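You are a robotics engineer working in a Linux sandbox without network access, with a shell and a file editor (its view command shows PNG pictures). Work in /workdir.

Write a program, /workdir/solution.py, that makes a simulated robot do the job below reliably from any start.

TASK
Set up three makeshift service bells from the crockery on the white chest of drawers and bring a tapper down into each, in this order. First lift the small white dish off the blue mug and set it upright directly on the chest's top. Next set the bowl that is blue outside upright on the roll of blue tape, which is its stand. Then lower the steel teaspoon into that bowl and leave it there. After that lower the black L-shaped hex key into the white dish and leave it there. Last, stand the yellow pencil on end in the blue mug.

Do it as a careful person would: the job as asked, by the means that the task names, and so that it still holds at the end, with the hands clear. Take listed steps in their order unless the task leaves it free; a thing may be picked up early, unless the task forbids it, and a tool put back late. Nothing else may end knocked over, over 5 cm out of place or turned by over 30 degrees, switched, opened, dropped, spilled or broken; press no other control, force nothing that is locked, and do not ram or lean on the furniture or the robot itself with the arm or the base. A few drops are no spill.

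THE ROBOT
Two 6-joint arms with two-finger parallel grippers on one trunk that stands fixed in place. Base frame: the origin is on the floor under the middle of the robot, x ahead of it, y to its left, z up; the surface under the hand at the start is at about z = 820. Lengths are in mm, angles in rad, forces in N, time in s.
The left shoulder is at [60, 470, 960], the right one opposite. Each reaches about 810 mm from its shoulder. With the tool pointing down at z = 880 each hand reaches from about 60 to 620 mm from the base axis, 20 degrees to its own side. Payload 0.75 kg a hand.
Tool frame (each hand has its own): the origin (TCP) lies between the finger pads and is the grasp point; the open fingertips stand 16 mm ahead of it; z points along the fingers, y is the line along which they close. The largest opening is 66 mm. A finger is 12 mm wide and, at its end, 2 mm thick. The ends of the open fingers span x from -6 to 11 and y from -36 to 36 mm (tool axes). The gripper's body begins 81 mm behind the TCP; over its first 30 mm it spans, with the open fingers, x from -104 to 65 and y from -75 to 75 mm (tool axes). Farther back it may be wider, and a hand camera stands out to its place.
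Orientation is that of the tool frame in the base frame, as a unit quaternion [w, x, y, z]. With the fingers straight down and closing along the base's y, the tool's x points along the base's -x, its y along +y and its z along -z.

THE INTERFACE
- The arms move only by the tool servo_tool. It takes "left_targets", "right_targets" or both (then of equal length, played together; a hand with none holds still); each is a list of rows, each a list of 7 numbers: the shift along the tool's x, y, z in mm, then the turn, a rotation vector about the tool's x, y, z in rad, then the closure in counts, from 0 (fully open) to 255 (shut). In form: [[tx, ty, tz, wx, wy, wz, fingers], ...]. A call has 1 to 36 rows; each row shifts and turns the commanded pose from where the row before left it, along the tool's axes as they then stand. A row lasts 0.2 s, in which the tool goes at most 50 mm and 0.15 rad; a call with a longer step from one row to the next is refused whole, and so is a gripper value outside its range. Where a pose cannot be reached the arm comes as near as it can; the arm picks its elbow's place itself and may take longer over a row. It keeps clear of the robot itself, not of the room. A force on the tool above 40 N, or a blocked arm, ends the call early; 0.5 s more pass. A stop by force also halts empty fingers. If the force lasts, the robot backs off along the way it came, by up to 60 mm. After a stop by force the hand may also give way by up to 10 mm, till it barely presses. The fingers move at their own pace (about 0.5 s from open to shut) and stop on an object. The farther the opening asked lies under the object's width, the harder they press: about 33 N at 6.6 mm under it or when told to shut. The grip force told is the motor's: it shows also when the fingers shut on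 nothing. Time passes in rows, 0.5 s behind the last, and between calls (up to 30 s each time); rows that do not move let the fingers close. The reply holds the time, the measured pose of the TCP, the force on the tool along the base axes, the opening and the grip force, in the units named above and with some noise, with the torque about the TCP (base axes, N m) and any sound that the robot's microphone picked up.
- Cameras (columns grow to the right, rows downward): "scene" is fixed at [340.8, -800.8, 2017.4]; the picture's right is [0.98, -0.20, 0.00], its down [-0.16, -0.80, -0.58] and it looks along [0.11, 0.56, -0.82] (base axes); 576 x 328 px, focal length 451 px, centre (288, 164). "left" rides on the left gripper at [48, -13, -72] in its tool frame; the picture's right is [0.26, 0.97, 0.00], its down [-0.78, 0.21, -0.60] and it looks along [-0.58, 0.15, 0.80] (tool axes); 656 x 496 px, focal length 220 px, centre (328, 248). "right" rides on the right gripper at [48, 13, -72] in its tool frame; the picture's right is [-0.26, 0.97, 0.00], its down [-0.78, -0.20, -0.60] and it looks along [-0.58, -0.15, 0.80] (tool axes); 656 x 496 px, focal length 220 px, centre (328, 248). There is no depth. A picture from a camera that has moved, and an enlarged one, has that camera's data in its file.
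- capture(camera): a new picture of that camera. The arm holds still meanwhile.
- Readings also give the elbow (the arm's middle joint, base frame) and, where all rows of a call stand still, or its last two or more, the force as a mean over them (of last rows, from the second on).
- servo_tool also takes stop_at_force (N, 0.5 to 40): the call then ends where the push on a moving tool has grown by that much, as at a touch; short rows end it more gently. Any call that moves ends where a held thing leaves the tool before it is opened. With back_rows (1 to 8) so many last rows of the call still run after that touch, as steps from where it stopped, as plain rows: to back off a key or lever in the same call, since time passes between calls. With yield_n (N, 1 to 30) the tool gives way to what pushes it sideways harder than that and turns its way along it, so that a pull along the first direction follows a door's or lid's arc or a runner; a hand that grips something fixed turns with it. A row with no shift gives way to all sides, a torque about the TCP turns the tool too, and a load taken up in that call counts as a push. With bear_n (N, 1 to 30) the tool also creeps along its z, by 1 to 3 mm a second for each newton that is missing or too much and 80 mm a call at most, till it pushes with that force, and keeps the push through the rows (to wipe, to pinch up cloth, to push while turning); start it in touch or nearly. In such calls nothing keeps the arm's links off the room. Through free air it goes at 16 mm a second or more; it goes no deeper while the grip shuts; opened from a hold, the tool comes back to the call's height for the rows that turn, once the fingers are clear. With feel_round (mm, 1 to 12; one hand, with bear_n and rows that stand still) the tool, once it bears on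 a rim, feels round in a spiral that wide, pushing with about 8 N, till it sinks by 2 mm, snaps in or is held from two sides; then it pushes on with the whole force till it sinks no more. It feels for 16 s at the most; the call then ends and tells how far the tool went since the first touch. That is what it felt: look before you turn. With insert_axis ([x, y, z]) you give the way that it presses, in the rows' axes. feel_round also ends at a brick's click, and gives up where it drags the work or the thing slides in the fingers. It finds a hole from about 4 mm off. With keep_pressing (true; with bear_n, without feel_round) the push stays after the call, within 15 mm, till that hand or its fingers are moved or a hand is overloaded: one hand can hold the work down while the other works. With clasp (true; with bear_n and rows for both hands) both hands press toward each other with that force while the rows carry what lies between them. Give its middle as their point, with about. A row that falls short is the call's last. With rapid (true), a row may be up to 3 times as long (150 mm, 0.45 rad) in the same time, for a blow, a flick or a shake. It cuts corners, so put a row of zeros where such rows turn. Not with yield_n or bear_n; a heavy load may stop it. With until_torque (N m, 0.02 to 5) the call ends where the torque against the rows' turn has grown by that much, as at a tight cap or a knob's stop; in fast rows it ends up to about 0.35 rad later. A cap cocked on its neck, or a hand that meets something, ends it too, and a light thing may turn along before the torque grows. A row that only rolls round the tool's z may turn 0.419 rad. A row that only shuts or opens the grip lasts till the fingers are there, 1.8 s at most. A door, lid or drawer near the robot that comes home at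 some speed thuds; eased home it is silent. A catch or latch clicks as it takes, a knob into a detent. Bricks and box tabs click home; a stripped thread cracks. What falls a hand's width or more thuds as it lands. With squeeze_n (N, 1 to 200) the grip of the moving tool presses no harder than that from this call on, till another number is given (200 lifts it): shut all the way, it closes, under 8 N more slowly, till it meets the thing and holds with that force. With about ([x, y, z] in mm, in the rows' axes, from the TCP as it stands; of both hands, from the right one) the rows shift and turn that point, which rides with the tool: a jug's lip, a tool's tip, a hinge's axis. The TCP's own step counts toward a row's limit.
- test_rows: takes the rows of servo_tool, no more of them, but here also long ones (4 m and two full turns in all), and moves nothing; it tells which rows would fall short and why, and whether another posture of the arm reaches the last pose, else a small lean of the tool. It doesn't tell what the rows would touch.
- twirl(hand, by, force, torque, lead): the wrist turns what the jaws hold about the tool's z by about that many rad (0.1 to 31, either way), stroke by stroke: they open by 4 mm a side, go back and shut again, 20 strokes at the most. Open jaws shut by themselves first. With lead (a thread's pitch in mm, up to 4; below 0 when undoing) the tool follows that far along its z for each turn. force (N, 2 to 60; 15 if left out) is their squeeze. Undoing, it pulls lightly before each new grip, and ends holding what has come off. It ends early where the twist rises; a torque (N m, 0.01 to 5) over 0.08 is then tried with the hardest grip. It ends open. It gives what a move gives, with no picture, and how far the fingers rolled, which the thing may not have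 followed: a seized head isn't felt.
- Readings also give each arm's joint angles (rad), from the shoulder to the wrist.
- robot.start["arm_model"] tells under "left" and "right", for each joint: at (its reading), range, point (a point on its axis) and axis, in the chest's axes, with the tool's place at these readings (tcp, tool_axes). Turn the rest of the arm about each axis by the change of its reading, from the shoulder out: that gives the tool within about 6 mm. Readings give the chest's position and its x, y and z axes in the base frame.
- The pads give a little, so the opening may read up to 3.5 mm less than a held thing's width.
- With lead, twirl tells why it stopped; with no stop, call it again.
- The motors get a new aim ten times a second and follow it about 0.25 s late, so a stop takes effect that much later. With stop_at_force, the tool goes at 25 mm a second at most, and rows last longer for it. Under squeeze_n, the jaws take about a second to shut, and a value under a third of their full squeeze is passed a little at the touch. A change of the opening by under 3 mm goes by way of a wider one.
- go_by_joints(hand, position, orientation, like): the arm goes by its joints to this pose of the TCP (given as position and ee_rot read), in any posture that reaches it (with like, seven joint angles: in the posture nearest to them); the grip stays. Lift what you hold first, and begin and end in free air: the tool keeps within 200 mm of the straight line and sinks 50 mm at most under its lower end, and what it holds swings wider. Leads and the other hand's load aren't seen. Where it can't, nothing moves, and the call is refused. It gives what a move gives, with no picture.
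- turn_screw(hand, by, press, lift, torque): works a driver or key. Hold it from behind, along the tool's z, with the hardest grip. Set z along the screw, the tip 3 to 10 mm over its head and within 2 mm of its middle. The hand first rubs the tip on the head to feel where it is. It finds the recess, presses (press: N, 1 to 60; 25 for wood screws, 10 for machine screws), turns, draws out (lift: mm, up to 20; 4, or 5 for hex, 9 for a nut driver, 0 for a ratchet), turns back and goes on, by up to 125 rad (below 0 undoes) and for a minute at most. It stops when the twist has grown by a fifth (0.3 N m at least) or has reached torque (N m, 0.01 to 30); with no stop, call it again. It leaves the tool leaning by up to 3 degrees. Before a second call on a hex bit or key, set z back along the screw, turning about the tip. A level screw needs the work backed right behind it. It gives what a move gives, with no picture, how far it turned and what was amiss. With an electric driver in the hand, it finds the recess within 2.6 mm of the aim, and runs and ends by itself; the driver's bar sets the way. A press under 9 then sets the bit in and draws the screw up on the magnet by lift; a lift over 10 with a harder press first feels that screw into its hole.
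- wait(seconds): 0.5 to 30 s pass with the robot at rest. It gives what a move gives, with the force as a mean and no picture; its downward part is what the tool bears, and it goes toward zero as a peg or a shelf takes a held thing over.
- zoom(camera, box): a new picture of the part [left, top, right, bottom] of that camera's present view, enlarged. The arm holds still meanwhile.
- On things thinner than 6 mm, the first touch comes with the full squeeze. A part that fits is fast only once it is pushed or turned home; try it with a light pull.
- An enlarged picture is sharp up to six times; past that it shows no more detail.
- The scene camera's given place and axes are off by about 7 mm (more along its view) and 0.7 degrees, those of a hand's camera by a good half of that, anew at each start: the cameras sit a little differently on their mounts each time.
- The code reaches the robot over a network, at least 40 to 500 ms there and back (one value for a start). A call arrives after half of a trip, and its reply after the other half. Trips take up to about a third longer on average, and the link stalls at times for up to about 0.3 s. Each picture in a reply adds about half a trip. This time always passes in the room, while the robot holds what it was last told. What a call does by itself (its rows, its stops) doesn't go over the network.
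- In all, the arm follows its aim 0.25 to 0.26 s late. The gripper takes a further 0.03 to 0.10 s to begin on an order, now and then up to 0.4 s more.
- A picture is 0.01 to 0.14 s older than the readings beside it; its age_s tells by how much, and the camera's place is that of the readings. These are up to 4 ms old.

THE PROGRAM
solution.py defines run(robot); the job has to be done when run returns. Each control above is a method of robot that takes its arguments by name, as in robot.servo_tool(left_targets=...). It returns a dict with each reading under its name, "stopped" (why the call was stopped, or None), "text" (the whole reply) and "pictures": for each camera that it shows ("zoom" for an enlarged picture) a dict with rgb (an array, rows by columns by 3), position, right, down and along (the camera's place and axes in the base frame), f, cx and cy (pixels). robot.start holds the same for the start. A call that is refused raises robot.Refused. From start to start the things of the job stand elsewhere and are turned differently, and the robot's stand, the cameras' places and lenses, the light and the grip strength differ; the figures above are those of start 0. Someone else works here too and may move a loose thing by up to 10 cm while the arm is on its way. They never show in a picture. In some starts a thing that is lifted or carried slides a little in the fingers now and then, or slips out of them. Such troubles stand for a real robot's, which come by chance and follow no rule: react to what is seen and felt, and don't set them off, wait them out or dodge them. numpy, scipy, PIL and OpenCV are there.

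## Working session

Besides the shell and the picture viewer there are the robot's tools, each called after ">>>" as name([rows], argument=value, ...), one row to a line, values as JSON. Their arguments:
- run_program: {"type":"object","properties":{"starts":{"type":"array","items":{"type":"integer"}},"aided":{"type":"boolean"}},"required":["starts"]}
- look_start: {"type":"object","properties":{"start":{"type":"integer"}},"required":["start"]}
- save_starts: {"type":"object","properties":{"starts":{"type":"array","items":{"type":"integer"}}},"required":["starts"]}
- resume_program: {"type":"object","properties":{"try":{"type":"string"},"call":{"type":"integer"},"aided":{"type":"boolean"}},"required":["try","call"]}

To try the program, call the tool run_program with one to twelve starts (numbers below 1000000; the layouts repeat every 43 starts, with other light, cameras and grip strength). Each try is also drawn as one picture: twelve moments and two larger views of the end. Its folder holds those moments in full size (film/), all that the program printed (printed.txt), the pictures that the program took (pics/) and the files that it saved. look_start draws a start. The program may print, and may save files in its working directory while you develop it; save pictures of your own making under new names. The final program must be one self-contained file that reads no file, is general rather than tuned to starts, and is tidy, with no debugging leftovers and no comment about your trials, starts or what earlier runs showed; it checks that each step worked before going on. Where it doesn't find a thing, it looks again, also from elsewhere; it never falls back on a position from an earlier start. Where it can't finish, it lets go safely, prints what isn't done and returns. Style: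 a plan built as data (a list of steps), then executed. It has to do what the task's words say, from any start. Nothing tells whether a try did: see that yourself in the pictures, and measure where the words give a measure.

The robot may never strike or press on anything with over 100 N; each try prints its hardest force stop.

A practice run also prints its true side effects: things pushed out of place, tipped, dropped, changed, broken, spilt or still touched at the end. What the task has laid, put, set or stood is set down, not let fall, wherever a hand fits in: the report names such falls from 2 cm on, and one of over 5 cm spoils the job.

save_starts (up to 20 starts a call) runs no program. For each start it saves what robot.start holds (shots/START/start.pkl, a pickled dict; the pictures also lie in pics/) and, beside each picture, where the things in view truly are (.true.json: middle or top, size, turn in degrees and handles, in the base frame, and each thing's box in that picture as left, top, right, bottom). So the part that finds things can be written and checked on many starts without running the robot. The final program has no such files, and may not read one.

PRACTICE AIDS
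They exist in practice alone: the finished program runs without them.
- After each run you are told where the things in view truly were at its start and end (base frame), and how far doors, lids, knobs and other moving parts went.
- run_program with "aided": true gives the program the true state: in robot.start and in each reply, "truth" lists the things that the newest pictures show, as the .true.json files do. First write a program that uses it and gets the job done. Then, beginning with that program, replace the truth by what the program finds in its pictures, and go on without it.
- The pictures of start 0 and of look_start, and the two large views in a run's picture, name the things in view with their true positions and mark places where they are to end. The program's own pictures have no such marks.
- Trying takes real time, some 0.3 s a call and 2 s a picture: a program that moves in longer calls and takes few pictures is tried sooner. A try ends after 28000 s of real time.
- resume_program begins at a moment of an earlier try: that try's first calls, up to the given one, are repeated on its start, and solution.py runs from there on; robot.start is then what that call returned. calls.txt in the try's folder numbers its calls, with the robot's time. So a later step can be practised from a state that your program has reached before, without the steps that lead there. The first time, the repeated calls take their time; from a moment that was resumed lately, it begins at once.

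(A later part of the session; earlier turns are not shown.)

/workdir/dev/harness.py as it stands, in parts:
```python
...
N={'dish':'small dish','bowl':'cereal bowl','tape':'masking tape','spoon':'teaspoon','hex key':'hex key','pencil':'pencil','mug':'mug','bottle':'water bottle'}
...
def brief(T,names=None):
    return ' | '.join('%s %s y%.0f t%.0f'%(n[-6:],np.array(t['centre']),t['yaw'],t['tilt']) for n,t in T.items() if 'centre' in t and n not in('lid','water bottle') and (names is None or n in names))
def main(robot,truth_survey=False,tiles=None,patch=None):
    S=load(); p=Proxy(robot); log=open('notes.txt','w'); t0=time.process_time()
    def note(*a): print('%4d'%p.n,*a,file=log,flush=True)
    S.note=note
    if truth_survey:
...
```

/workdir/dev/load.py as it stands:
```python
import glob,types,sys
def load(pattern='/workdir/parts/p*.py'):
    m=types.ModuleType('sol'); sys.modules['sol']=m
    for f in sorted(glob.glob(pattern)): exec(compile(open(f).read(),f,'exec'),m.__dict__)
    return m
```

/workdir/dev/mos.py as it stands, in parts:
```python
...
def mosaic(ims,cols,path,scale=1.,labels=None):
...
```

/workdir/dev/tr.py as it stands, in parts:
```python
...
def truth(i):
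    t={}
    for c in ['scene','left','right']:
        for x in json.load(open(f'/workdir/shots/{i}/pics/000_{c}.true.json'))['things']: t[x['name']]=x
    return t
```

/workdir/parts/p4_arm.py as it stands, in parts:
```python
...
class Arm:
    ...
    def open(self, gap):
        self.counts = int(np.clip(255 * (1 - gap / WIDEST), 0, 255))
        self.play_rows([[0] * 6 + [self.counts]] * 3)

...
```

```bash
cd /workdir; head -30 runs/007_start0/notes.txt | cut -c1-260; python3 - <<'E'
import pickle
f=open('runs/007_start0/calls.pkl','rb')
while True:
    try: n,name,kw,r=pickle.load(f)
    except EOFError: break
    for t in r.get('truth',[]):
        if t['name']=='small dish': print(n,t)
        elif 'yaw' not in t: print(n,t)
E
```

```text
   6 TRUTH l dish [470. -78. 926.] y90 t0 | l bowl [627.  67. 854.] y-57 t0 | g tape [668. 280. 832.] y43 t0 | aspoon [393. 114. 827.] y0 t0 | ex key [396. 225. 822.] y-124 t0 | pencil [408.  29. 824.] y-170 t0 | mug [470. -60. 867.] y90 t0
   6 MOVE dish right 0.8 [ 361. -110.  820.] tilt 14
   9 locate True [ 0.2  0.2  0.  -1.   0.3 -3.8] [-0.6  2.6  0.5]
  11 locate True [-0.   0.3  0.  -0.3  0.6 -3.9] [1.2 1.  0.8]
  11 find dish 0.76 1.00 0.98 [-0.2 -0.1 -0.2  0.   0.   0. ]
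  13 locate True [-0.1  0.2  0.4 -0.5  0.3 -4.1] [ 1.2 -0.3  3.2]
  13 find dish 0.72 0.90 0.97 [ 0.6 -2.2  0.7  0.1  0.1  0. ]
  20 grasp [-0.1 -0.2 -1.1 -0.3  0.2 -0.1]
  21 shut 2.4 [-0.9  1.1 -0.5 -0.1  0.1  0.2]
  23 locate True [-0.2  0.2  0.4 -0.4  0.3 -4.2] [ 0.8 -0.6  3.5]
  23 load dish 0.76 0.54 0.96 [ 1.4  2.3 -0.6 -2.5 -0.7  1. ] gap 2.5
  25 locate True [-0.1  0.2  0.4  0.1  0.6 -4.4] [ 2.4 -1.6  2.4]
  25 load dish 0.77 0.51 0.95 [-0.8 -0.2 -1.3 -1.3  1.1 -1. ] gap 2.4
  27 locate True [-0.1  0.3  0.3  0.4  0.8 -4.5] [ 2.6 -1.6  1.6]
  27 load dish 0.82 0.51 0.94 [-0.5 -0.5  0.2 -0.1 -1.5  0.1] gap 2.4
  36 touch [9.6 8.3 4.3 2.2 1.8 1.8 1.4]
  37 release [ 0.3  1.7  1.4  0.7 -0.2  0. ]
  44 Traceback (most recent call last):
  File "/workdir/dev/harness.py", line 34, in main
    try: S.run(p)
         ~~~~~^^^
  File "/workdir/parts/p9_job.py", line 146, in run
    Job(robot).run()
    ~~~~~~~~~~~~~~^^
  File "/workdir/parts/p9_job.py", line 141, in run
    if not self.do(step, PLAN[k + 1:]):
           ~~~~~~~^^^^^^^^^^^^^^^^^^^^
  File "/workdir/parts/p9_job.py", line 131, in do
    self.survey()
    ~~~~~~~~~~~^^
0 {'name': 'small dish', 'centre': [470.0, -78.0, 926.0], 'size': [100.0, 98.0, 23.0], 'yaw': 90.0, 'tilt': 0, 'foot_top_z': [914.0, 937.0]}
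1 {'name': 'small dish', 'centre': [470.0, -78.0, 926.0], 'size': [100.0, 98.0, 23.0], 'yaw': 90.0, 'tilt': 0, 'foot_top_z': [914.0, 937.0]}
2 {'name': 'small dish', 'centre': [470.0, -78.0, 926.0], 'size': [100.0, 98.0, 23.0], 'yaw': 90.0, 'tilt': 0, 'foot_top_z': [914.0, 937.0]}
3 {'name': 'small dish', 'centre': [470.0, -78.0, 926.0], 'size': [100.0, 98.0, 23.0], 'yaw': 90.0, 'tilt': 0, 'foot_top_z': [914.0, 937.0]}
4 {'name': 'small dish', 'centre': [470.0, -78.0, 926.0], 'size': [100.0, 98.0, 23.0], 'yaw': 90.0, 'tilt': 0, 'foot_top_z': [914.0, 937.0]}
5 {'name': 'small dish', 'centre': [470.0, -78.0, 926.0], 'size': [100.0, 98.0, 23.0], 'yaw': 90.0, 'tilt': 0, 'foot_top_z': [914.0, 937.0]}
6 {'name': 'small dish', 'centre': [470.0, -78.0, 926.0], 'size': [100.0, 98.0, 23.0], 'yaw': 90.0, 'tilt': 0, 'foot_top_z': [914.0, 937.0]}
7 {'name': 'small dish', 'centre': [470.0, -78.0, 926.0], 'size': [100.0, 98.0, 23.0], 'yaw': 90.0, 'tilt': 0, 'foot_top_z': [914.0, 937.0]}
8 {'name': 'small dish', 'centre': [470.0, -78.0, 926.0], 'size': [100.0, 98.0, 23.0], 'yaw': 90.0, 'tilt': 0, 'foot_top_z': [914.0, 937.0]}
9 {'name': 'small dish', 'centre': [470.0, -78.0, 926.0], 'size': [100.0, 98.0, 23.0], 'yaw': 90.0, 'tilt': 0, 'foot_top_z': [914.0, 937.0]}
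10 {'name': 'small dish', 'centre': [470.0, -78.0, 926.0], 'size': [100.0, 98.0, 23.0], 'yaw': 90.0, 'tilt': 0, 'foot_top_z': [914.0, 937.0]}
10 {'name': 'top white chest drawer', 'centre': [445.0, 100.0, 696.0], 'handles': [[274.0, 327.0, 715.0], [274.0, -127.0, 715.0]], 'moves': 'slides', 'axis': [-1.0, 0.0, 0.0], 'now': 0.0, 'shut_open': [0.0, 343.0]}
11 {'name': 'small dish', 'centre': [470.0, -78.0, 926.0], 'size': [100.0, 98.0, 23.0], 'yaw': 90.0, 'tilt': 0, 'foot_top_z': [914.0, 937.0]}
11 {'name': 'top white chest drawer', 'centre': [445.0, 100.0, 696.0], 'handles': [[274.0, 327.0, 715.0], [274.0, -127.0, 715.0]], 'moves': 'slides', 'axis': [-1.0, 0.0, 0.0], 'now': 0.0, 'shut_open': [0.0, 343.0]}
12 {'name': 'small dish', 'centre': [470.0, -78.0, 926.0], 'size': [100.0, 98.0, 23.0], 'yaw': 90.0, 'tilt': 0, 'foot_top_z': [914.0, 937.0]}
12 {'name': 'top white chest drawer', 'centre': [445.0, 100.0, 696.0], 'handles': [[274.0, 327.0, 715.0], [274.0, -127.0, 715.0]], 'moves': 'slides', 'axis': [-1.0, 0.0, 0.0], 'now': 0.0, 'shut_open': [0.0, 343.0]}
13 {'name': 'small dish', 'centre': [470.0, -78.0, 926.0], 'size': [100.0, 98.0, 23.0], 'yaw': 90.0, 'tilt': 0, 'foot_top_z': [914.0, 937.0]}
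13 {'name': 'top white chest drawer', 'centre': [445.0, 100.0, 696.0], 'handles': [[274.0, 327.0, 715.0], [274.0, -127.0, 715.0]], 'moves': 'slides', 'axis': [-1.0, 0.0, 0.0], 'now': 0.0, 'shut_open': [0.0, 343.0]}
14 {'name': 'small dish', 'centre': [470.0, -78.0, 926.0], 'size': [100.0, 98.0, 23.0], 'yaw': 90.0, 'tilt': 0, 'foot_top_z': [914.0, 937.0]}
14 {'name': 'top white chest drawer', 'centre': [445.0, 100.0, 696.0], 'handles': [[274.0, 327.0, 715.0], [274.0, -127.0, 715.0]], 'moves': 'slides', 'axis': [-1.0, 0.0, 0.0], 'now': 0.0, 'shut_open': [0.0, 343.0]}
15 {'name': 'small dish', 'centre': [470.0, -78.0, 926.0], 'size': [100.0, 98.0, 23.0], 'yaw': 90.0, 'tilt': 0, 'foot_top_z': [914.0, 937.0]}
15 {'name': 'top white chest drawer', 'centre': [445.0, 100.0, 696.0], 'handles': [[274.0, 327.0, 715.0], [274.0, -127.0, 715.0]], 'moves': 'slides', 'axis': [-1.0, 0.0, 0.0], 'now': 0.0, 'shut_open': [0.0, 343.0]}
16 {'name': 'small dish', 'centre': [470.0, -78.0, 926.0], 'size': [100.0, 98.0, 23.0], 'yaw': 90.0, 'tilt': 0, 'foot_top_z': [914.0, 937.0]}
16 {'name': 'top white chest drawer', 'centre': [445.0, 100.0, 696.0], 'handles': [[274.0, 327.0, 715.0], [274.0, -127.0, 715.0]], 'moves': 'slides', 'axis': [-1.0, 0.0, 0.0], 'now': 0.0, 'shut_open': [0.0, 343.0]}
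17 {'name': 'small dish', 'centre': [470.0, -78.0, 926.0], 'size': [100.0, 98.0, 23.0], 'yaw': 90.0, 'tilt': 0, 'foot_top_z': [914.0, 937.0]}
17 {'name': 'top white chest drawer', 'centre': [445.0, 100.0, 696.0], 'handles': [[274.0, 327.0, 715.0], [274.0, -127.0, 715.0]], 'moves': 'slides', 'axis': [-1.0, 0.0, 0.0], 'now': 0.0, 'shut_open': [0.0, 343.0]}
18 {'name': 'small dish', 'centre': [470.0, -78.0, 926.0], 'size': [100.0, 98.0, 23.0], 'yaw': 90.0, 'tilt': 0, 'foot_top_z': [914.0, 937.0]}
18 {'name': 'top white chest drawer', 'centre': [445.0, 100.0, 696.0], 'handles': [[274.0, 327.0, 715.0], [274.0, -127.0, 715.0]], 'moves': 'slides', 'axis': [-1.0, 0.0, 0.0], 'now': 0.0, 'shut_open': [0.0, 343.0]}
19 {'name': 'small dish', 'centre': [470.0, -78.0, 926.0], 'size': [100.0, 98.0, 23.0], 'yaw': 90.0, 'tilt': 0, 'foot_top_z': [914.0, 937.0]}
19 {'name': 'top white chest drawer', 'centre': [445.0, 100.0, 696.0], 'handles': [[274.0, 327.0, 715.0], [274.0, -127.0, 715.0]], 'moves': 'slides', 'axis': [-1.0, 0.0, 0.0], 'now': 0.0, 'shut_open': [0.0, 343.0]}
20 {'name': 'small dish', 'centre': [470.0, -78.0, 926.0], 'size': [100.0, 98.0, 23.0], 'yaw': 90.0, 'tilt': 0, 'foot_top_z': [914.0, 937.0]}
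20 {'name': 'top white chest drawer', 'centre': [445.0, 100.0, 696.0], 'handles': [[274.0, 327.0, 715.0], [274.0, -127.0, 715.0]], 'moves': 'slides', 'axis': [-1.0, 0.0, 0.0], 'now': 0.0, 'shut_open': [0.0, 343.0]}
21 {'name': 'small dish', 'centre': [470.0, -78.0, 926.0], 'size': [100.0, 98.0, 23.0], 'yaw': 89.0, 'tilt': 1, 'foot_top_z': [914.0, 938.0]}
21 {'name': 'top white chest drawer', 'centre': [445.0, 100.0, 696.0], 'handles': [[274.0, 327.0, 715.0], [274.0, -127.0, 715.0]], 'moves': 'slides', 'axis': [-1.0, 0.0, 0.0], 'now': 0.0, 'shut_open': [0.0, 343.0]}
22 {'name': 'small dish', 'centre': [471.0, -81.0, 960.0], 'size': [100.0, 98.0, 23.0], 'yaw': 88.0, 'tilt': 4, 'foot_top_z': [944.0, 977.0]}
22 {'name': 'top white chest drawer', 'centre': [445.0, 100.0, 696.0], 'handles': [[274.0, 327.0, 715.0], [274.0, -127.0, 715.0]], 'moves': 'slides', 'axis': [-1.0, 0.0, 0.0], 'now': 0.0, 'shut_open': [0.0, 343.0]}
23 {'name': 'small dish', 'centre': [471.0, -81.0, 961.0], 'size': [100.0, 98.0, 23.0], 'yaw': 88.0, 'tilt': 4, 'foot_top_z': [945.0, 977.0]}
23 {'name': 'top white chest drawer', 'centre': [445.0, 100.0, 696.0], 'handles': [[274.0, 327.0, 715.0], [274.0, -127.0, 715.0]], 'moves': 'slides', 'axis': [-1.0, 0.0, 0.0], 'now': 0.0, 'shut_open': [0.0, 343.0]}
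24 {'name': 'small dish', 'centre': [361.0, -108.0, 882.0], 'size': [100.0, 98.0, 23.0], 'yaw': 89.0, 'tilt': 1, 'foot_top_z': [870.0, 894.0]}
24 {'name': 'top white chest drawer', 'centre': [445.0, 100.0, 696.0], 'handles': [[274.0, 327.0, 715.0], [274.0, -127.0, 715.0]], 'moves': 'slides', 'axis': [-1.0, 0.0, 0.0], 'now': 0.0, 'shut_open': [0.0, 343.0]}
25 {'name': 'small dish', 'centre': [361.0, -108.0, 882.0], 'size': [100.0, 98.0, 23.0], 'yaw': 89.0, 'tilt': 1, 'foot_top_z': [870.0, 894.0]}
25 {'name': 'top white chest drawer', 'centre': [445.0, 100.0, 696.0], 'handles': [[274.0, 327.0, 715.0], [274.0, -127.0, 715.0]], 'moves': 'slides', 'axis': [-1.0, 0.0, 0.0], 'now': 0.0, 'shut_open': [0.0, 343.0]}
26 {'name': 'small dish', 'centre': [361.0, -107.0, 859.0], 'size': [100.0, 98.0, 23.0], 'yaw': 88.0, 'tilt': 1, 'foot_top_z': [846.0, 872.0]}
26 {'name': 'top white chest drawer', 'centre': [445.0, 100.0, 696.0], 'handles': [[274.0, 327.0, 715.0], [274.0, -127.0, 715.0]], 'moves': 'slides', 'axis': [-1.0, 0.0, 0.0], 'now': 0.0, 'shut_open': [0.0, 343.0]}
26 {'name': 'second white chest drawer', 'centre': [444.0, 100.0, 527.0], 'handles': [[274.0, 327.0, 547.0], [274.0, -127.0, 547.0]], 'moves': 'slides', 'axis': [-1.0, 0.0, 0.0], 'now': 0.0, 'shut_open': [0.0, 343.0]}
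27 {'name': 'small dish', 'centre': [361.0, -107.0, 859.0], 'size': [100.0, 98.0, 23.0], 'yaw': 88.0, 'tilt': 1, 'foot_top_z': [846.0, 872.0]}
27 {'name': 'top white chest drawer', 'centre': [445.0, 100.0, 696.0], 'handles': [[274.0, 327.0, 715.0], [274.0, -127.0, 715.0]], 'moves': 'slides', 'axis': [-1.0, 0.0, 0.0], 'now': 0.0, 'shut_open': [0.0, 343.0]}
27 {'name': 'second white chest drawer', 'centre': [444.0, 100.0, 527.0], 'handles': [[274.0, 327.0, 547.0], [274.0, -127.0, 547.0]], 'moves': 'slides', 'axis': [-1.0, 0.0, 0.0], 'now': 0.0, 'shut_open': [0.0, 343.0]}
28 {'name': 'small dish', 'centre': [363.0, -107.0, 852.0], 'size': [100.0, 98.0, 23.0], 'yaw': 89.0, 'tilt': 2, 'foot_top_z': [839.0, 866.0]}
28 {'name': 'top white chest drawer', 'centre': [445.0, 100.0, 696.0], 'handles': [[274.0, 327.0, 715.0], [274.0, -127.0, 715.0]], 'moves': 'slides', 'axis': [-1.0, 0.0, 0.0], 'now': 0.0, 'shut_open': [0.0, 343.0]}
28 {'name': 'second white chest drawer', 'centre': [444.0, 100.0, 527.0], 'handles': [[274.0, 327.0, 547.0], [274.0, -127.0, 547.0]], 'moves': 'slides', 'axis': [-1.0, 0.0, 0.0], 'now': 0.0, 'shut_open': [0.0, 343.0]}
29 {'name': 'small dish', 'centre': [362.0, -108.0, 844.0], 'size': [100.0, 98.0, 23.0], 'yaw': 88.0, 'tilt': 2, 'foot_top_z': [832.0, 857.0]}
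29 {'name': 'top white chest drawer', 'centre': [445.0, 100.0, 696.0], 'handles': [[274.0, 327.0, 715.0], [274.0, -127.0, 715.0]], 'moves': 'slides', 'axis': [-1.0, 0.0, 0.0], 'now': 0.0, 'shut_open': [0.0, 343.0]}
29 {'name': 'second white chest drawer', 'centre': [444.0, 100.0, 527.0], 'handles': [[274.0, 327.0, 547.0], [274.0, -127.0, 547.0]], 'moves': 'slides', 'axis': [-1.0, 0.0, 0.0], 'now': 0.0, 'shut_open': [0.0, 343.0]}
30 {'name': 'small dish', 'centre': [363.0, -108.0, 840.0], 'size': [100.0, 98.0, 23.0], 'yaw': 88.0, 'tilt': 2, 'foot_top_z': [827.0, 853.0]}
30 {'name': 'top white chest drawer', 'centre': [445.0, 100.0, 696.0], 'handles': [[274.0, 327.0, 715.0], [274.0, -127.0, 715.0]], 'moves': 'slides', 'axis': [-1.0, 0.0, 0.0], 'now': 0.0, 'shut_open': [0.0, 343.0]}
30 {'name': 'second white chest drawer', 'centre': [444.0, 100.0, 527.0], 'handles': [[274.0, 327.0, 547.0], [274.0, -127.0, 547.0]], 'moves': 'slides', 'axis': [-1.0, 0.0, 0.0], 'now': 0.0, 'shut_open': [0.0, 343.0]}
31 {'name': 'small dish', 'centre': [363.0, -109.0, 838.0], 'size': [100.0, 98.0, 23.0], 'yaw': 88.0, 'tilt': 2, 'foot_top_z': [825.0, 851.0]}
31 {'name': 'top white chest drawer', 'centre': [445.0, 100.0, 696.0], 'handles': [[274.0, 327.0, 715.0], [274.0, -127.0, 715.0]], 'moves': 'slides', 'axis': [-1.0, 0.0, 0.0], 'now': 0.0, 'shut_open': [0.0, 343.0]}
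31 {'name': 'second white chest drawer', 'centre': [444.0, 100.0, 527.0], 'handles': [[274.0, 327.0, 547.0], [274.0, -127.0, 547.0]], 'moves': 'slides', 'axis': [-1.0, 0.0, 0.0], 'now': 0.0, 'shut_open': [0.0, 343.0]}
32 {'name': 'small dish', 'centre': [361.0, -108.0, 835.0], 'size': [100.0, 98.0, 23.0], 'yaw': 89.0, 'tilt': 2, 'foot_top_z': [822.0, 848.0]}
32 {'name': 'top white chest drawer', 'centre': [445.0, 100.0, 696.0], 'handles': [[274.0, 327.0, 715.0], [274.0, -127.0, 715.0]], 'moves': 'slides', 'axis': [-1.0, 0.0, 0.0], 'now': 0.0, 'shut_open': [0.0, 343.0]}
32 {'name': 'second white chest drawer', 'centre': [444.0, 100.0, 527.0], 'handles': [[274.0, 327.0, 547.0], [274.0, -127.0, 547.0]], 'moves': 'slides', 'axis': [-1.0, 0.0, 0.0], 'now': 0.0, 'shut_open': [0.0, 343.0]}
33 {'name': 'small dish', 'centre': [361.0, -107.0, 832.0], 'size': [100.0, 98.0, 23.0], 'yaw': 89.0, 'tilt': 2, 'foot_top_z': [819.0, 845.0]}
33 {'name': 'top white chest drawer', 'centre': [445.0, 100.0, 696.0], 'handles': [[274.0, 327.0, 715.0], [274.0, -127.0, 715.0]], 'moves': 'slides', 'axis': [-1.0, 0.0, 0.0], 'now': 0.0, 'shut_open': [0.0, 343.0]}
33 {'name': 'second white chest drawer', 'centre': [444.0, 100.0, 527.0], 'handles': [[274.0, 327.0, 547.0], [274.0, -127.0, 547.0]], 'moves': 'slides', 'axis': [-1.0, 0.0, 0.0], 'now': 0.0, 'shut_open': [0.0, 343.0]}
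34 {'name': 'small dish', 'centre': [362.0, -106.0, 833.0], 'size': [100.0, 98.0, 23.0], 'yaw': 89.0, 'tilt': 2, 'foot_top_z': [819.0, 846.0]}
34 {'name': 'top white chest drawer', 'centre': [445.0, 100.0, 696.0], 'handles': [[274.0, 327.0, 715.0], [274.0, -127.0, 715.0]], 'moves': 'slides', 'axis': [-1.0, 0.0, 0.0], 'now': 0.0, 'shut_open': [0.0, 343.0]}
34 {'name': 'second white chest drawer', 'centre': [444.0, 100.0, 527.0], 'handles': [[274.0, 327.0, 547.0], [274.0, -127.0, 547.0]], 'moves': 'slides', 'axis': [-1.0, 0.0, 0.0], 'now': 0.0, 'shut_open': [0.0, 343.0]}
35 {'name': 'small dish', 'centre': [363.0, -106.0, 833.0], 'size': [100.0, 98.0, 23.0], 'yaw': 89.0, 'tilt': 2, 'foot_top_z': [819.0, 847.0]}
35 {'name': 'top white chest drawer', 'centre': [445.0, 100.0, 696.0], 'handles': [[274.0, 327.0, 715.0], [274.0, -127.0, 715.0]], 'moves': 'slides', 'axis': [-1.0, 0.0, 0.0], 'now': 0.0, 'shut_open': [0.0, 343.0]}
35 {'name': 'second white chest drawer', 'centre': [444.0, 100.0, 527.0], 'handles': [[274.0, 327.0, 547.0], [274.0, -127.0, 547.0]], 'moves': 'slides', 'axis': [-1.0, 0.0, 0.0], 'now': 0.0, 'shut_open': [0.0, 343.0]}
36 {'name': 'small dish', 'centre': [363.0, -105.0, 833.0], 'size': [100.0, 98.0, 23.0], 'yaw': 89.0, 'tilt': 3, 'foot_top_z': [819.0, 847.0]}
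36 {'name': 'top white chest drawer', 'centre': [445.0, 100.0, 696.0], 'handles': [[274.0, 327.0, 715.0], [274.0, -127.0, 715.0]], 'moves': 'slides', 'axis': [-1.0, 0.0, 0.0], 'now': 0.0, 'shut_open': [0.0, 343.0]}
36 {'name': 'second white chest drawer', 'centre': [444.0, 100.0, 527.0], 'handles': [[274.0, 327.0, 547.0], [274.0, -127.0, 547.0]], 'moves': 'slides', 'axis': [-1.0, 0.0, 0.0], 'now': 0.0, 'shut_open': [0.0, 343.0]}
37 {'name': 'small dish', 'centre': [363.0, -106.0, 833.0], 'size': [100.0, 98.0, 23.0], 'yaw': 88.0, 'tilt': 3, 'foot_top_z': [818.0, 848.0]}
37 {'name': 'top white chest drawer', 'centre': [445.0, 100.0, 696.0], 'handles': [[274.0, 327.0, 715.0], [274.0, -127.0, 715.0]], 'moves': 'slides', 'axis': [-1.0, 0.0, 0.0], 'now': 0.0, 'shut_open': [0.0, 343.0]}
37 {'name': 'second white chest drawer', 'centre': [444.0, 100.0, 527.0], 'handles': [[274.0, 327.0, 547.0], [274.0, -127.0, 547.0]], 'moves': 'slides', 'axis': [-1.0, 0.0, 0.0], 'now': 0.0, 'shut_open': [0.0, 343.0]}
38 {'name': 'small dish', 'centre': [363.0, -105.0, 831.0], 'size': [100.0, 98.0, 23.0], 'yaw': 88.0, 'tilt': 0, 'foot_top_z': [820.0, 843.0]}
38 {'name': 'top white chest drawer', 'centre': [445.0, 100.0, 696.0], 'handles': [[274.0, 327.0, 715.0], [274.0, -127.0, 715.0]], 'moves': 'slides', 'axis': [-1.0, 0.0, 0.0], 'now': 0.0, 'shut_open': [0.0, 343.0]}
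38 {'name': 'second white chest drawer', 'centre': [444.0, 100.0, 527.0], 'handles': [[274.0, 327.0, 547.0], [274.0, -127.0, 547.0]], 'moves': 'slides', 'axis': [-1.0, 0.0, 0.0], 'now': 0.0, 'shut_open': [0.0, 343.0]}
39 {'name': 'small dish', 'centre': [363.0, -106.0, 831.0], 'size': [100.0, 98.0, 23.0], 'yaw': 88.0, 'tilt': 0, 'foot_top_z': [820.0, 843.0]}
39 {'name': 'top white chest drawer', 'centre': [445.0, 100.0, 696.0], 'handles': [[274.0, 327.0, 715.0], [274.0, -127.0, 715.0]], 'moves': 'slides', 'axis': [-1.0, 0.0, 0.0], 'now': 0.0, 'shut_open': [0.0, 343.0]}
40 {'name': 'small dish', 'centre': [363.0, -106.0, 831.0], 'size': [100.0, 98.0, 23.0], 'yaw': 88.0, 'tilt': 0, 'foot_top_z': [820.0, 843.0]}
41 {'name': 'small dish', 'centre': [363.0, -106.0, 831.0], 'size': [100.0, 98.0, 23.0], 'yaw': 88.0, 'tilt': 0, 'foot_top_z': [820.0, 843.0]}
42 {'name': 'small dish', 'centre': [363.0, -106.0, 831.0], 'size': [100.0, 98.0, 23.0], 'yaw': 88.0, 'tilt': 0, 'foot_top_z': [820.0, 843.0]}
43 {'name': 'small dish', 'centre': [363.0, -106.0, 831.0], 'size': [100.0, 98.0, 23.0], 'yaw': 88.0, 'tilt': 0, 'foot_top_z': [820.0, 843.0]}
44 {'name': 'small dish', 'centre': [363.0, -106.0, 831.0], 'size': [100.0, 98.0, 23.0], 'yaw': 88.0, 'tilt': 0, 'foot_top_z': [820.0, 843.0]}
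```

```bash
cd /workdir; python3 - <<'E'
s=open('dev/harness.py').read()
s=s.replace("if 'centre' in t and n not in","if 'tilt' in t and n not in")
s=s.replace("""    def note(*a): print('%4d'%p.n,*a,file=log,flush=True)
""","""    cur=[None]
    def note(*a):
        if a[0]=='MOVE': cur[0]=N[a[1]]
        t=p.truth.get(cur[0]); extra=' @ %s z%s y%.0f t%.0f'%(np.array(t['centre'][:2]).astype(int),np.array(t['foot_top_z']).astype(int),t['yaw'],t['tilt']) if t and a[0] in('shut','load','release','SETBACK','find') else ''
        print('%4d'%p.n,*a,extra,file=log,flush=True)
""")
open('dev/harness.py','w').write(s)
E
```

```text
(no output)
```

>>> run_program(starts=[0,1,2,3], aided=true)

```text
start 0: the program ran to its end; ended at 327 s after 220 calls; force stops 0; side effects: none; picture: runs/008_start0/film.png
truly, at the start (base frame, mm): small dish middle [470.0, -78.0, 926.0], turned 90.0 degrees; white chest top top [511.0, 100.0, 820.0], turned -90.0 degrees; cereal bowl middle [627.0, 67.0, 854.0], turned -57.0 degrees; masking tape middle [668.0, 280.0, 832.0], turned 43.0 degrees; teaspoon middle [393.0, 114.0, 827.0], turned 0.0 degrees; hex key middle [396.0, 225.0, 822.0], turned -124.0 degrees; pencil middle [408.0, 29.0, 824.0], turned -170.0 degrees; mug middle [470.0, -60.0, 867.0], turned 90.0 degrees; lid middle [470.0, 512.0, 1030.0], turned -110.0 degrees; water bottle middle [470.0, 512.0, 926.0], turned -110.0 degrees
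truly, at the end (base frame, mm): small dish middle [363.0, -108.0, 831.0], turned 88.0 degrees; cereal bowl middle [627.0, 67.0, 854.0], turned -57.0 degrees; masking tape middle [668.0, 280.0, 832.0], turned 43.0 degrees; teaspoon middle [644.0, 48.0, 866.0], turned 133.0 degrees; hex key middle [375.0, -123.0, 839.0], turned 134.0 degrees; pencil middle [481.0, -61.0, 899.0], turned 79.0 degrees; mug middle [470.0, -61.0, 867.0], turned 90.0 degrees; lid middle [470.0, 512.0, 1030.0], turned -110.0 degrees
truly, parts that move: top white chest drawer slides from 0 (shut) to 343 (open) mm: 0 at the start, 0 to 0 on the way, 0 at the end; second white chest drawer slides from 0 (shut) to 343 (open) mm: 0 at the start, 0 to 0 on the way, 0 at the end
Not done: set the blue bowl on the roll of tape; lower the teaspoon into the bowl; lower the hex key into the dish; stand the pencil in the mug

start 1: the program ran to its end; ended at 243 s after 167 calls; force stops 0; side effects: none; picture: runs/008_start1/film.png
truly, at the start (base frame, mm): small dish middle [528.0, -140.0, 926.0], turned 90.0 degrees; white chest top top [511.0, 100.0, 820.0], turned -90.0 degrees; cereal bowl middle [661.0, -92.0, 854.0], turned 177.0 degrees; masking tape middle [573.0, 277.0, 832.0], turned 88.0 degrees; teaspoon middle [343.0, 93.0, 827.0], turned 100.0 degrees; hex key middle [400.0, 283.0, 822.0], turned -150.0 degrees; pencil middle [297.0, -105.0, 824.0], turned 97.0 degrees; mug middle [528.0, -122.0, 867.0], turned 90.0 degrees; lid middle [528.0, 450.0, 1030.0], turned -110.0 degrees
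truly, at the end (base frame, mm): small dish middle [409.0, -60.0, 831.0], turned 108.0 degrees; white chest top top [511.0, 100.0, 820.0], turned -90.0 degrees; cereal bowl middle [661.0, -92.0, 854.0], turned 177.0 degrees; masking tape middle [573.0, 277.0, 832.0], turned 88.0 degrees; teaspoon middle [343.0, 93.0, 827.0], turned 100.0 degrees; hex key middle [421.0, -69.0, 838.0], turned 135.0 degrees; pencil middle [510.0, -134.0, 897.0], turned -14.0 degrees; mug middle [528.0, -122.0, 867.0], turned 90.0 degrees
truly, parts that move: top white chest drawer slides from 0 (shut) to 343 (open) mm: 0 at the start, 0 to 0 on the way, 0 at the end; second white chest drawer slides from 0 (shut) to 343 (open) mm: 0 at the start, 0 to 0 on the way, 0 at the end
Not done: set the blue bowl on the roll of tape; lower the teaspoon into the bowl; lower the hex key into the dish; stand the pencil in the mug
Not done: lower the teaspoon into the bowl; lower the hex key into the dish; stand the pencil in the mug
/workdir/parts/p3_vision.py:93: RuntimeWarning: Mean of empty slice.
  return rows[seen], pixels[seen], unit(rows[seen, 3:6] @ self.pose[:3, :2]), seen.mean()
  ret = ret.dtype.type(ret / rcount)

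start 2: the program ran to its end; ended at 343 s after 210 calls; force stops 0; side effects: none; picture: runs/008_start2/film.png
truly, at the start (base frame, mm): small dish middle [470.0, -180.0, 926.0], turned 90.0 degrees; white chest top top [511.0, 200.0, 820.0], turned -90.0 degrees; cereal bowl middle [640.0, -123.0, 854.0], turned -162.0 degrees; masking tape middle [549.0, 95.0, 832.0], turned 39.0 degrees; teaspoon middle [354.0, 32.0, 827.0], turned -174.0 degrees; hex key middle [353.0, 119.0, 822.0], turned 9.0 degrees; pencil middle [352.0, -33.0, 824.0], turned 12.0 degrees; mug middle [470.0, -162.0, 867.0], turned 90.0 degrees; lid middle [470.0, 410.0, 1030.0], turned -110.0 degrees; water bottle middle [470.0, 410.0, 926.0], turned -110.0 degrees
truly, at the end (base frame, mm): small dish middle [359.0, -115.0, 831.0], turned 16.0 degrees; white chest top top [511.0, 200.0, 820.0], turned -90.0 degrees; cereal bowl middle [637.0, -124.0, 854.0], turned -163.0 degrees; masking tape middle [549.0, 95.0, 832.0], turned 39.0 degrees; teaspoon middle [648.0, -100.0, 866.0], turned -129.0 degrees; hex key middle [367.0, -128.0, 838.0], turned 134.0 degrees; pencil middle [484.0, -193.0, 898.0], turned 126.0 degrees; mug middle [470.0, -162.0, 867.0], turned 90.0 degrees; lid middle [470.0, 410.0, 1030.0], turned -110.0 degrees; water bottle middle [470.0, 410.0, 926.0], turned -110.0 degrees
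truly, parts that move: top white chest drawer slides from 0 (shut) to 343 (open) mm: 0 at the start, 0 to 0 on the way, 0 at the end; second white chest drawer slides from 0 (shut) to 343 (open) mm: 0 at the start, 0 to 0 on the way, 0 at the end
Not done: set the blue bowl on the roll of tape; lower the teaspoon into the bowl; lower the hex key into the dish; stand the pencil in the mug
/workdir/parts/p3_vision.py:93: RuntimeWarning: Mean of empty slice.
  return rows[seen], pixels[seen], unit(rows[seen, 3:6] @ self.pose[:3, :2]), seen.mean()
  ret = ret.dtype.type(ret / rcount)

start 3: the program ran to its end; ended at 331 s after 250 calls; force stops 0; side effects: none; picture: runs/008_start3/film.png
truly, at the start (base frame, mm): small dish middle [556.0, -140.0, 926.0], turned 90.0 degrees; white chest top top [511.0, 100.0, 820.0], turned -90.0 degrees; cereal bowl middle [585.0, 27.0, 854.0], turned 177.0 degrees; masking tape middle [645.0, 302.0, 832.0], turned 32.0 degrees; teaspoon middle [479.0, 191.0, 827.0], turned 26.0 degrees; hex key middle [319.0, 190.0, 822.0], turned -138.0 degrees; pencil middle [452.0, 12.0, 824.0], turned -66.0 degrees; mug middle [556.0, -122.0, 867.0], turned 90.0 degrees; lid middle [556.0, 450.0, 1030.0], turned -110.0 degrees; water bottle middle [556.0, 450.0, 926.0], turned -110.0 degrees
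truly, at the end (base frame, mm): small dish middle [365.0, -83.0, 831.0], turned 168.0 degrees; white chest top top [511.0, 100.0, 820.0], turned -90.0 degrees; cereal bowl middle [577.0, 31.0, 854.0], turned 177.0 degrees; masking tape middle [645.0, 302.0, 832.0], turned 32.0 degrees; teaspoon middle [599.0, 18.0, 866.0], turned 152.0 degrees; hex key middle [378.0, -96.0, 839.0], turned 134.0 degrees; pencil middle [458.0, -106.0, 824.0], turned 137.0 degrees; mug middle [580.0, -133.0, 867.0], turned 96.0 degrees
truly, parts that move: top white chest drawer slides from 0 (shut) to 343 (open) mm: 0 at the start, 0 to 0 on the way, 0 at the end; second white chest drawer slides from 0 (shut) to 343 (open) mm: 0 at the start, 0 to 0 on the way, 0 at the end
Not done: set the blue bowl on the roll of tape; lower the teaspoon into the bowl; lower the hex key into the dish; stand the pencil in the mug
/workdir/parts/p3_vision.py:93: RuntimeWarning: Mean of empty slice.
  return rows[seen], pixels[seen], unit(rows[seen, 3:6] @ self.pose[:3, :2]), seen.mean()
  ret = ret.dtype.type(ret / rcount)
```

```bash
cd /workdir; grep -v -e TRUTH runs/008_start0/notes.txt | sed -n '16,$p' | cut -c1-170
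```

```text
  34 release [ 0.4  1.5  0.1  0.8 -0.4  0.2]  @ [ 363 -108] z[818 848] y88 t3
  41 MOVE bowl left 0.5 None tilt 32 
  44 locate True [ 0.3 -0.4 -0.  -2.8 -1.  -1.8] [-0.2  6.1 -1.9] 
  46 locate True [ 0.4 -0.2 -0.  -2.8 -1.4 -1.8] [-1.7  8.  -1.9] 
  46 find bowl 0.97 0.81 0.13 [ 0.3  0.2  0.4 -0.1  0.1  0. ]  @ [627  67] z[820 888] y-57 t0
  46 SETBACK the bowl is not where it was  @ [627  67] z[820 888] y-57 t0
  53 MOVE bowl left 0.5 None tilt 32 
  56 locate True [ 0.4 -0.2 -0.  -2.9 -1.4 -1.8] [-1.5  7.9 -1.8] 
  56 find bowl 1.00 0.81 0.14 [ 0.3  0.1  0.4 -0.1  0.1 -0. ]  @ [627  67] z[820 888] y-57 t0
  56 SETBACK the bowl is not where it was  @ [627  67] z[820 888] y-57 t0
  63 MOVE bowl left 0.5 None tilt 32 
  66 locate True [ 0.4 -0.3 -0.  -2.9 -1.3 -1.7] [-1.5  7.9 -1.7] 
  66 find bowl 1.00 0.82 0.18 [ 0.3  0.1  0.3 -0.   0.1  0. ]  @ [627  67] z[820 888] y-57 t0
  66 SETBACK the bowl is not where it was  @ [627  67] z[820 888] y-57 t0
  73 MOVE bowl left 0.5 None tilt 32 
  76 locate True [ 0.5 -0.3 -0.  -3.  -1.3 -1.6] [-1.3  7.8 -1.7] 
  76 find bowl 1.00 0.82 0.16 [ 0.2  0.1  0.4 -0.   0.1 -0. ]  @ [627  67] z[820 888] y-57 t0
  76 SETBACK the bowl is not where it was  @ [627  67] z[820 888] y-57 t0
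  83 MOVE spoon left 2.9 None tilt 0 
  86 locate True [ 0.5 -0.1 -0.4 -3.3 -0.5 -1.4] [-0.3  4.1 -0.8] 
  86 find spoon 0.60 1.00 0.85 [ 1.7 -3.1  0.1 -0.   0.   1.2]  @ [393 114] z[820 834] y0 t0
  88 locate True [ 0.5  0.  -0.5 -3.2 -0.4 -1.5] [-1.   3.9 -1.6] 
  88 find spoon 0.71 1.00 0.92 [ 0.4 -1.4 -0.1  0.   0.  -2.1]  @ [393 114] z[820 834] y0 t0
  98 touch [ 9.5  6.4  4.1  1.4 -0.6 -1.3 -1.3 -1.3] 
  99 grasp [ 0.2  0.6 -1.3 -0.1 -0.3 -0. ] 
 100 shut 5.8 [-0.1  2.3 -1.3  0.4 -0.1 -0. ]  @ [393 113] z[820 834] y-1 t1
 102 locate True [ 0.5 -0.1 -0.5 -3.2 -0.2 -1.4] [-0.7  3.7 -1.7] 
 102 load spoon 0.84 0.50 0.47 [ 0.6  0.6  0.9  0.1  0.1 -0.5] gap 5.8  @ [393 112] z[859 876] y-1 t2
 104 locate True [ 0.9 -0.  -0.8 -3.1 -0.9 -1.6] [-3.   5.5 -2.6] 
 104 load spoon 0.87 0.48 0.74 [-3.8  0.7  3.  -0.   1.3 -0.6] gap 5.8  @ [630  65] z[ 920 1030] y135 t46
 104 find bowl 1.00 0.28 0.60 [ 0.4  0.4  0.4 -0.  -0.  -0. ]  @ [630  65] z[ 920 1030] y135 t46
 109 locate True [ 0.9 -0.  -0.8 -3.4 -1.  -1.4] [-3.1  5.5 -2.5] 
 109 load spoon 0.82 0.48 0.74 [-3.8  0.8  3.2 -0.7  0.4 -0.3] gap 5.8  @ [630  58] z[ 915 1023] y133 t45
 121 touch [ -4.2  -7.8 -11.3 -11.5 -11.9 -12.8] 
 122 release [ -1.5   0.8 -14.4   0.5   1.1  -0. ]  @ [641  51] z[822 922] y134 t39
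 129 MOVE hex key left 0.4 None tilt 15 
 132 locate True [ 0.8 -0.2 -0.5 -2.8 -1.  -1.1] [-6.3  4.  -1.7] 
 132 find hex key 1.00 1.00 0.94 [-0.   0.1  0.2 -0.  -0.   0.2]  @ [396 225] z[820 825] y-124 t0
 134 locate True [ 0.8 -0.1 -0.5 -3.  -0.9 -0.9] [-6.   4.1 -1.3] 
 134 find hex key 1.00 1.00 0.94 [-0.1 -0.   0.2 -0.  -0.   0.1]  @ [396 225] z[820 825] y-124 t0
 144 touch [10.7  8.6  5.4  3.8  0.8  0.2  0.2  0.2] 
 145 grasp [-0.6  0.3  0.2  0.1 -0.4  0.2] 
 146 shut 4.8 [-1.4  0.5  0.2  0.1 -0.1  0. ]  @ [394 226] z[820 825] y-124 t0
 148 locate True [ 0.8 -0.1 -0.5 -3.  -0.9 -1. ] [-6.   4.1 -1.2] 
 148 load hex key 0.96 0.44 0.80 [ 0.8 -0.1  0.2  0.1 -0.1  0.1] gap 4.8  @ [394 226] z[862 868] y-124 t1
 150 locate True [ 0.7  0.  -0.7 -3.  -1.8 -1.5] [-6.4  7.2 -1.6] 
 150 load hex key 0.96 0.44 0.80 [-0.1  0.  -0.1  0.   0.3 -0.1] gap 4.8  @ [ 379 -119] z[886 924] y136 t20
 150 find dish 0.89 0.28 0.80 [-2.2 -0.9  0.   0.  -0.   0. ]  @ [ 379 -119] z[886 924] y136 t20
 153 locate True [ 0.8 -0.  -0.7 -3.  -1.8 -1.3] [-6.2  6.9 -1.9] 
 153 load hex key 1.00 0.43 0.80 [-0.  -0.  -0.1  0.   0.1 -0. ] gap 4.8  @ [ 374 -120] z[870 905] y134 t19
 167 touch [ 9.1  7.   4.8  1.7 -0.4 -0.8 -2.2 -2.9 -3.3 -3.5] 
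 168 release [ 2.6 -1.8 -3.6 -0.3 -0.7  0.1]  @ [ 377 -119] z[821 868] y135 t31
 175 MOVE pencil right 0.1 None tilt 12 
 178 locate True [ 0.1  0.2  0.3 -0.2  1.2 -4.3] [4.  3.6 1.6] 
 178 find pencil 0.92 0.93 0.96 [-11.9  -2.2  -0.1  -0.    0.    0.2]  @ [408  29] z[820 828] y-170 t0
 181 locate True [ 0.2  0.1  0.4 -0.6  1.  -4. ] [3.6 2.9 2.9] 
 181 find pencil 0.85 0.82 0.85 [-16.1  -2.9  -0.2  -0.    0.    0.1]  @ [408  29] z[820 828] y-170 t0
 191 touch [11.1  8.1  5.7  4.3  2.   1.4  1.3  1.3] 
 192 grasp [-0.5  0.6  1.4  0.2 -0.3 -0.2] 
 193 shut 5.6 [ 0.5 -2.1  1.3 -0.5 -0.3 -0.2]  @ [409  27] z[820 829] y-170 t3
 195 locate True [ 0.4  0.2  0.6 -0.8  1.  -4. ] [4.  2.1 2.7] 
 195 load pencil 1.00 0.50 0.92 [-6.2 -2.7  9.7  1.  -6.2 -1.7] gap 5.6  @ [407  27] z[852 863] y-169 t4
 198 locate True [-0.3  0.3  0.8 -0.1  0.4 -4.6] [-1.2  1.6  1.8] 
 198 load pencil 1.00 0.52 0.93 [-1.3 -0.5  1.6  0.3 -0.2 -0.1] gap 6.0  @ [474 -98] z[ 927 1099] y89 t84
 198 find mug 0.00 0.00 0.00 [0. 0. 0. 0. 0. 0.]  @ [474 -98] z[ 927 1099] y89 t84
 200 locate True [-0.2  0.3  0.8 -0.   0.4 -4.7] [-1.1  1.6  1.8] 
 200 load pencil 1.00 0.52 0.93 [-0.2 -0.1  0.3  0.2  0.8  0.2] gap 6.0  @ [473 -97] z[ 914 1086] y94 t83
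 212 touch [26.6 26.3 26.2 25.9 25.7] 
 213 release [ 1.9  9.4 25.6  3.8  0.1 -1.1]  @ [474 -92] z[826 997] y87 t79
 220 END cpu 24 
```

View /workdir/runs/008_start0/film.png

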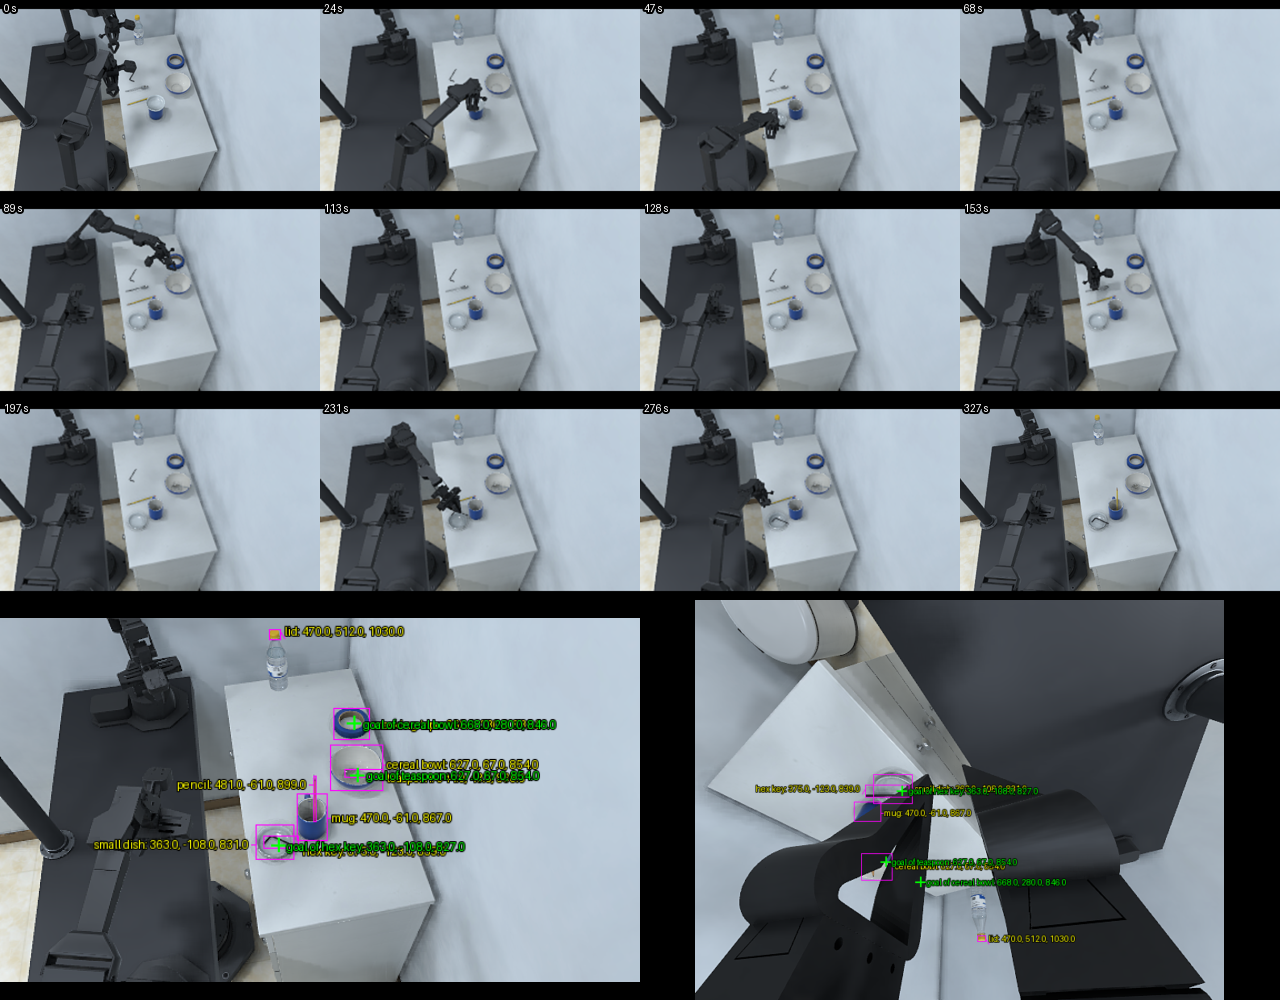

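```bash
cd /workdir; cat > dev/rp.py <<'E'
"""Replays a logged run offline."""
import pickle,glob,cv2,numpy as np,os
def calls(run,rgb=True):
    d=glob.glob(f'/workdir/runs/{run}')[0]; f=open(d+'/calls.pkl','rb'); out=[]
    while True:
        try: out.append(pickle.load(f))
        except (EOFError,pickle.UnpicklingError): break
    return d,out
def full(d,c):
    n,name,kw,r=c; r=dict(r); r['pictures']={k:dict(p,rgb=np.ascontiguousarray(cv2.imread(f'{d}/pics/{n:03d}_{k}.png')[:,:,::-1])) for k,p in r['pictures'].items()}
    return r
def pic(run,n):
    d=glob.glob(f'/workdir/runs/{run}')[0]; return cv2.imread(glob.glob(f'{d}/pics/{n:03d}_*.png')[0])[:,:,::-1]
class End(BaseException): pass
class Replay:
    class Refused(Exception): pass
    def __init__(s,run,stop=10**9):
        s.d,s.c=calls(run); s.start=full(s.d,s.c[0]); s.n=0; s.stop=stop; s.truth={t['name']:t for t in s.start.get('truth',[])}
    def __getattr__(s,name):
        def call(**kw):
            s.n+=1
            if s.n>=len(s.c) or s.n>s.stop: raise End('end')
            if s.c[s.n][1]!=name: raise End('diverged at %d: %s, logged %s'%(s.n,name,s.c[s.n][1]))
            r=full(s.d,s.c[s.n])
            for t in r.get('truth',[]): s.truth[t['name']]=t
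            return r
        return call
E
python3 - <<'E'
import sys; sys.path.insert(0,'dev'); from rp import *; from mos import *
ns=[11,13,46,88,104,134,150,153,181,195,198,200]
mosaic([pic('008_start0',n) for n in ns],3,'out/m.png',1,ns)
E
```

```text
Traceback (most recent call last):
  File "<stdin>", line 3, in <module>
  File "/workdir/dev/rp.py", line 13, in pic
    d=glob.glob(f'/workdir/runs/{run}')[0]; return cv2.imread(glob.glob(f'{d}/pics/{n:03d}_*.png')[0])[:,:,::-1]
                                                              ~~~~~~~~~~~~~~~~~~~~~~~~~~~~~~~~~~~~^^^
IndexError: list index out of range
```

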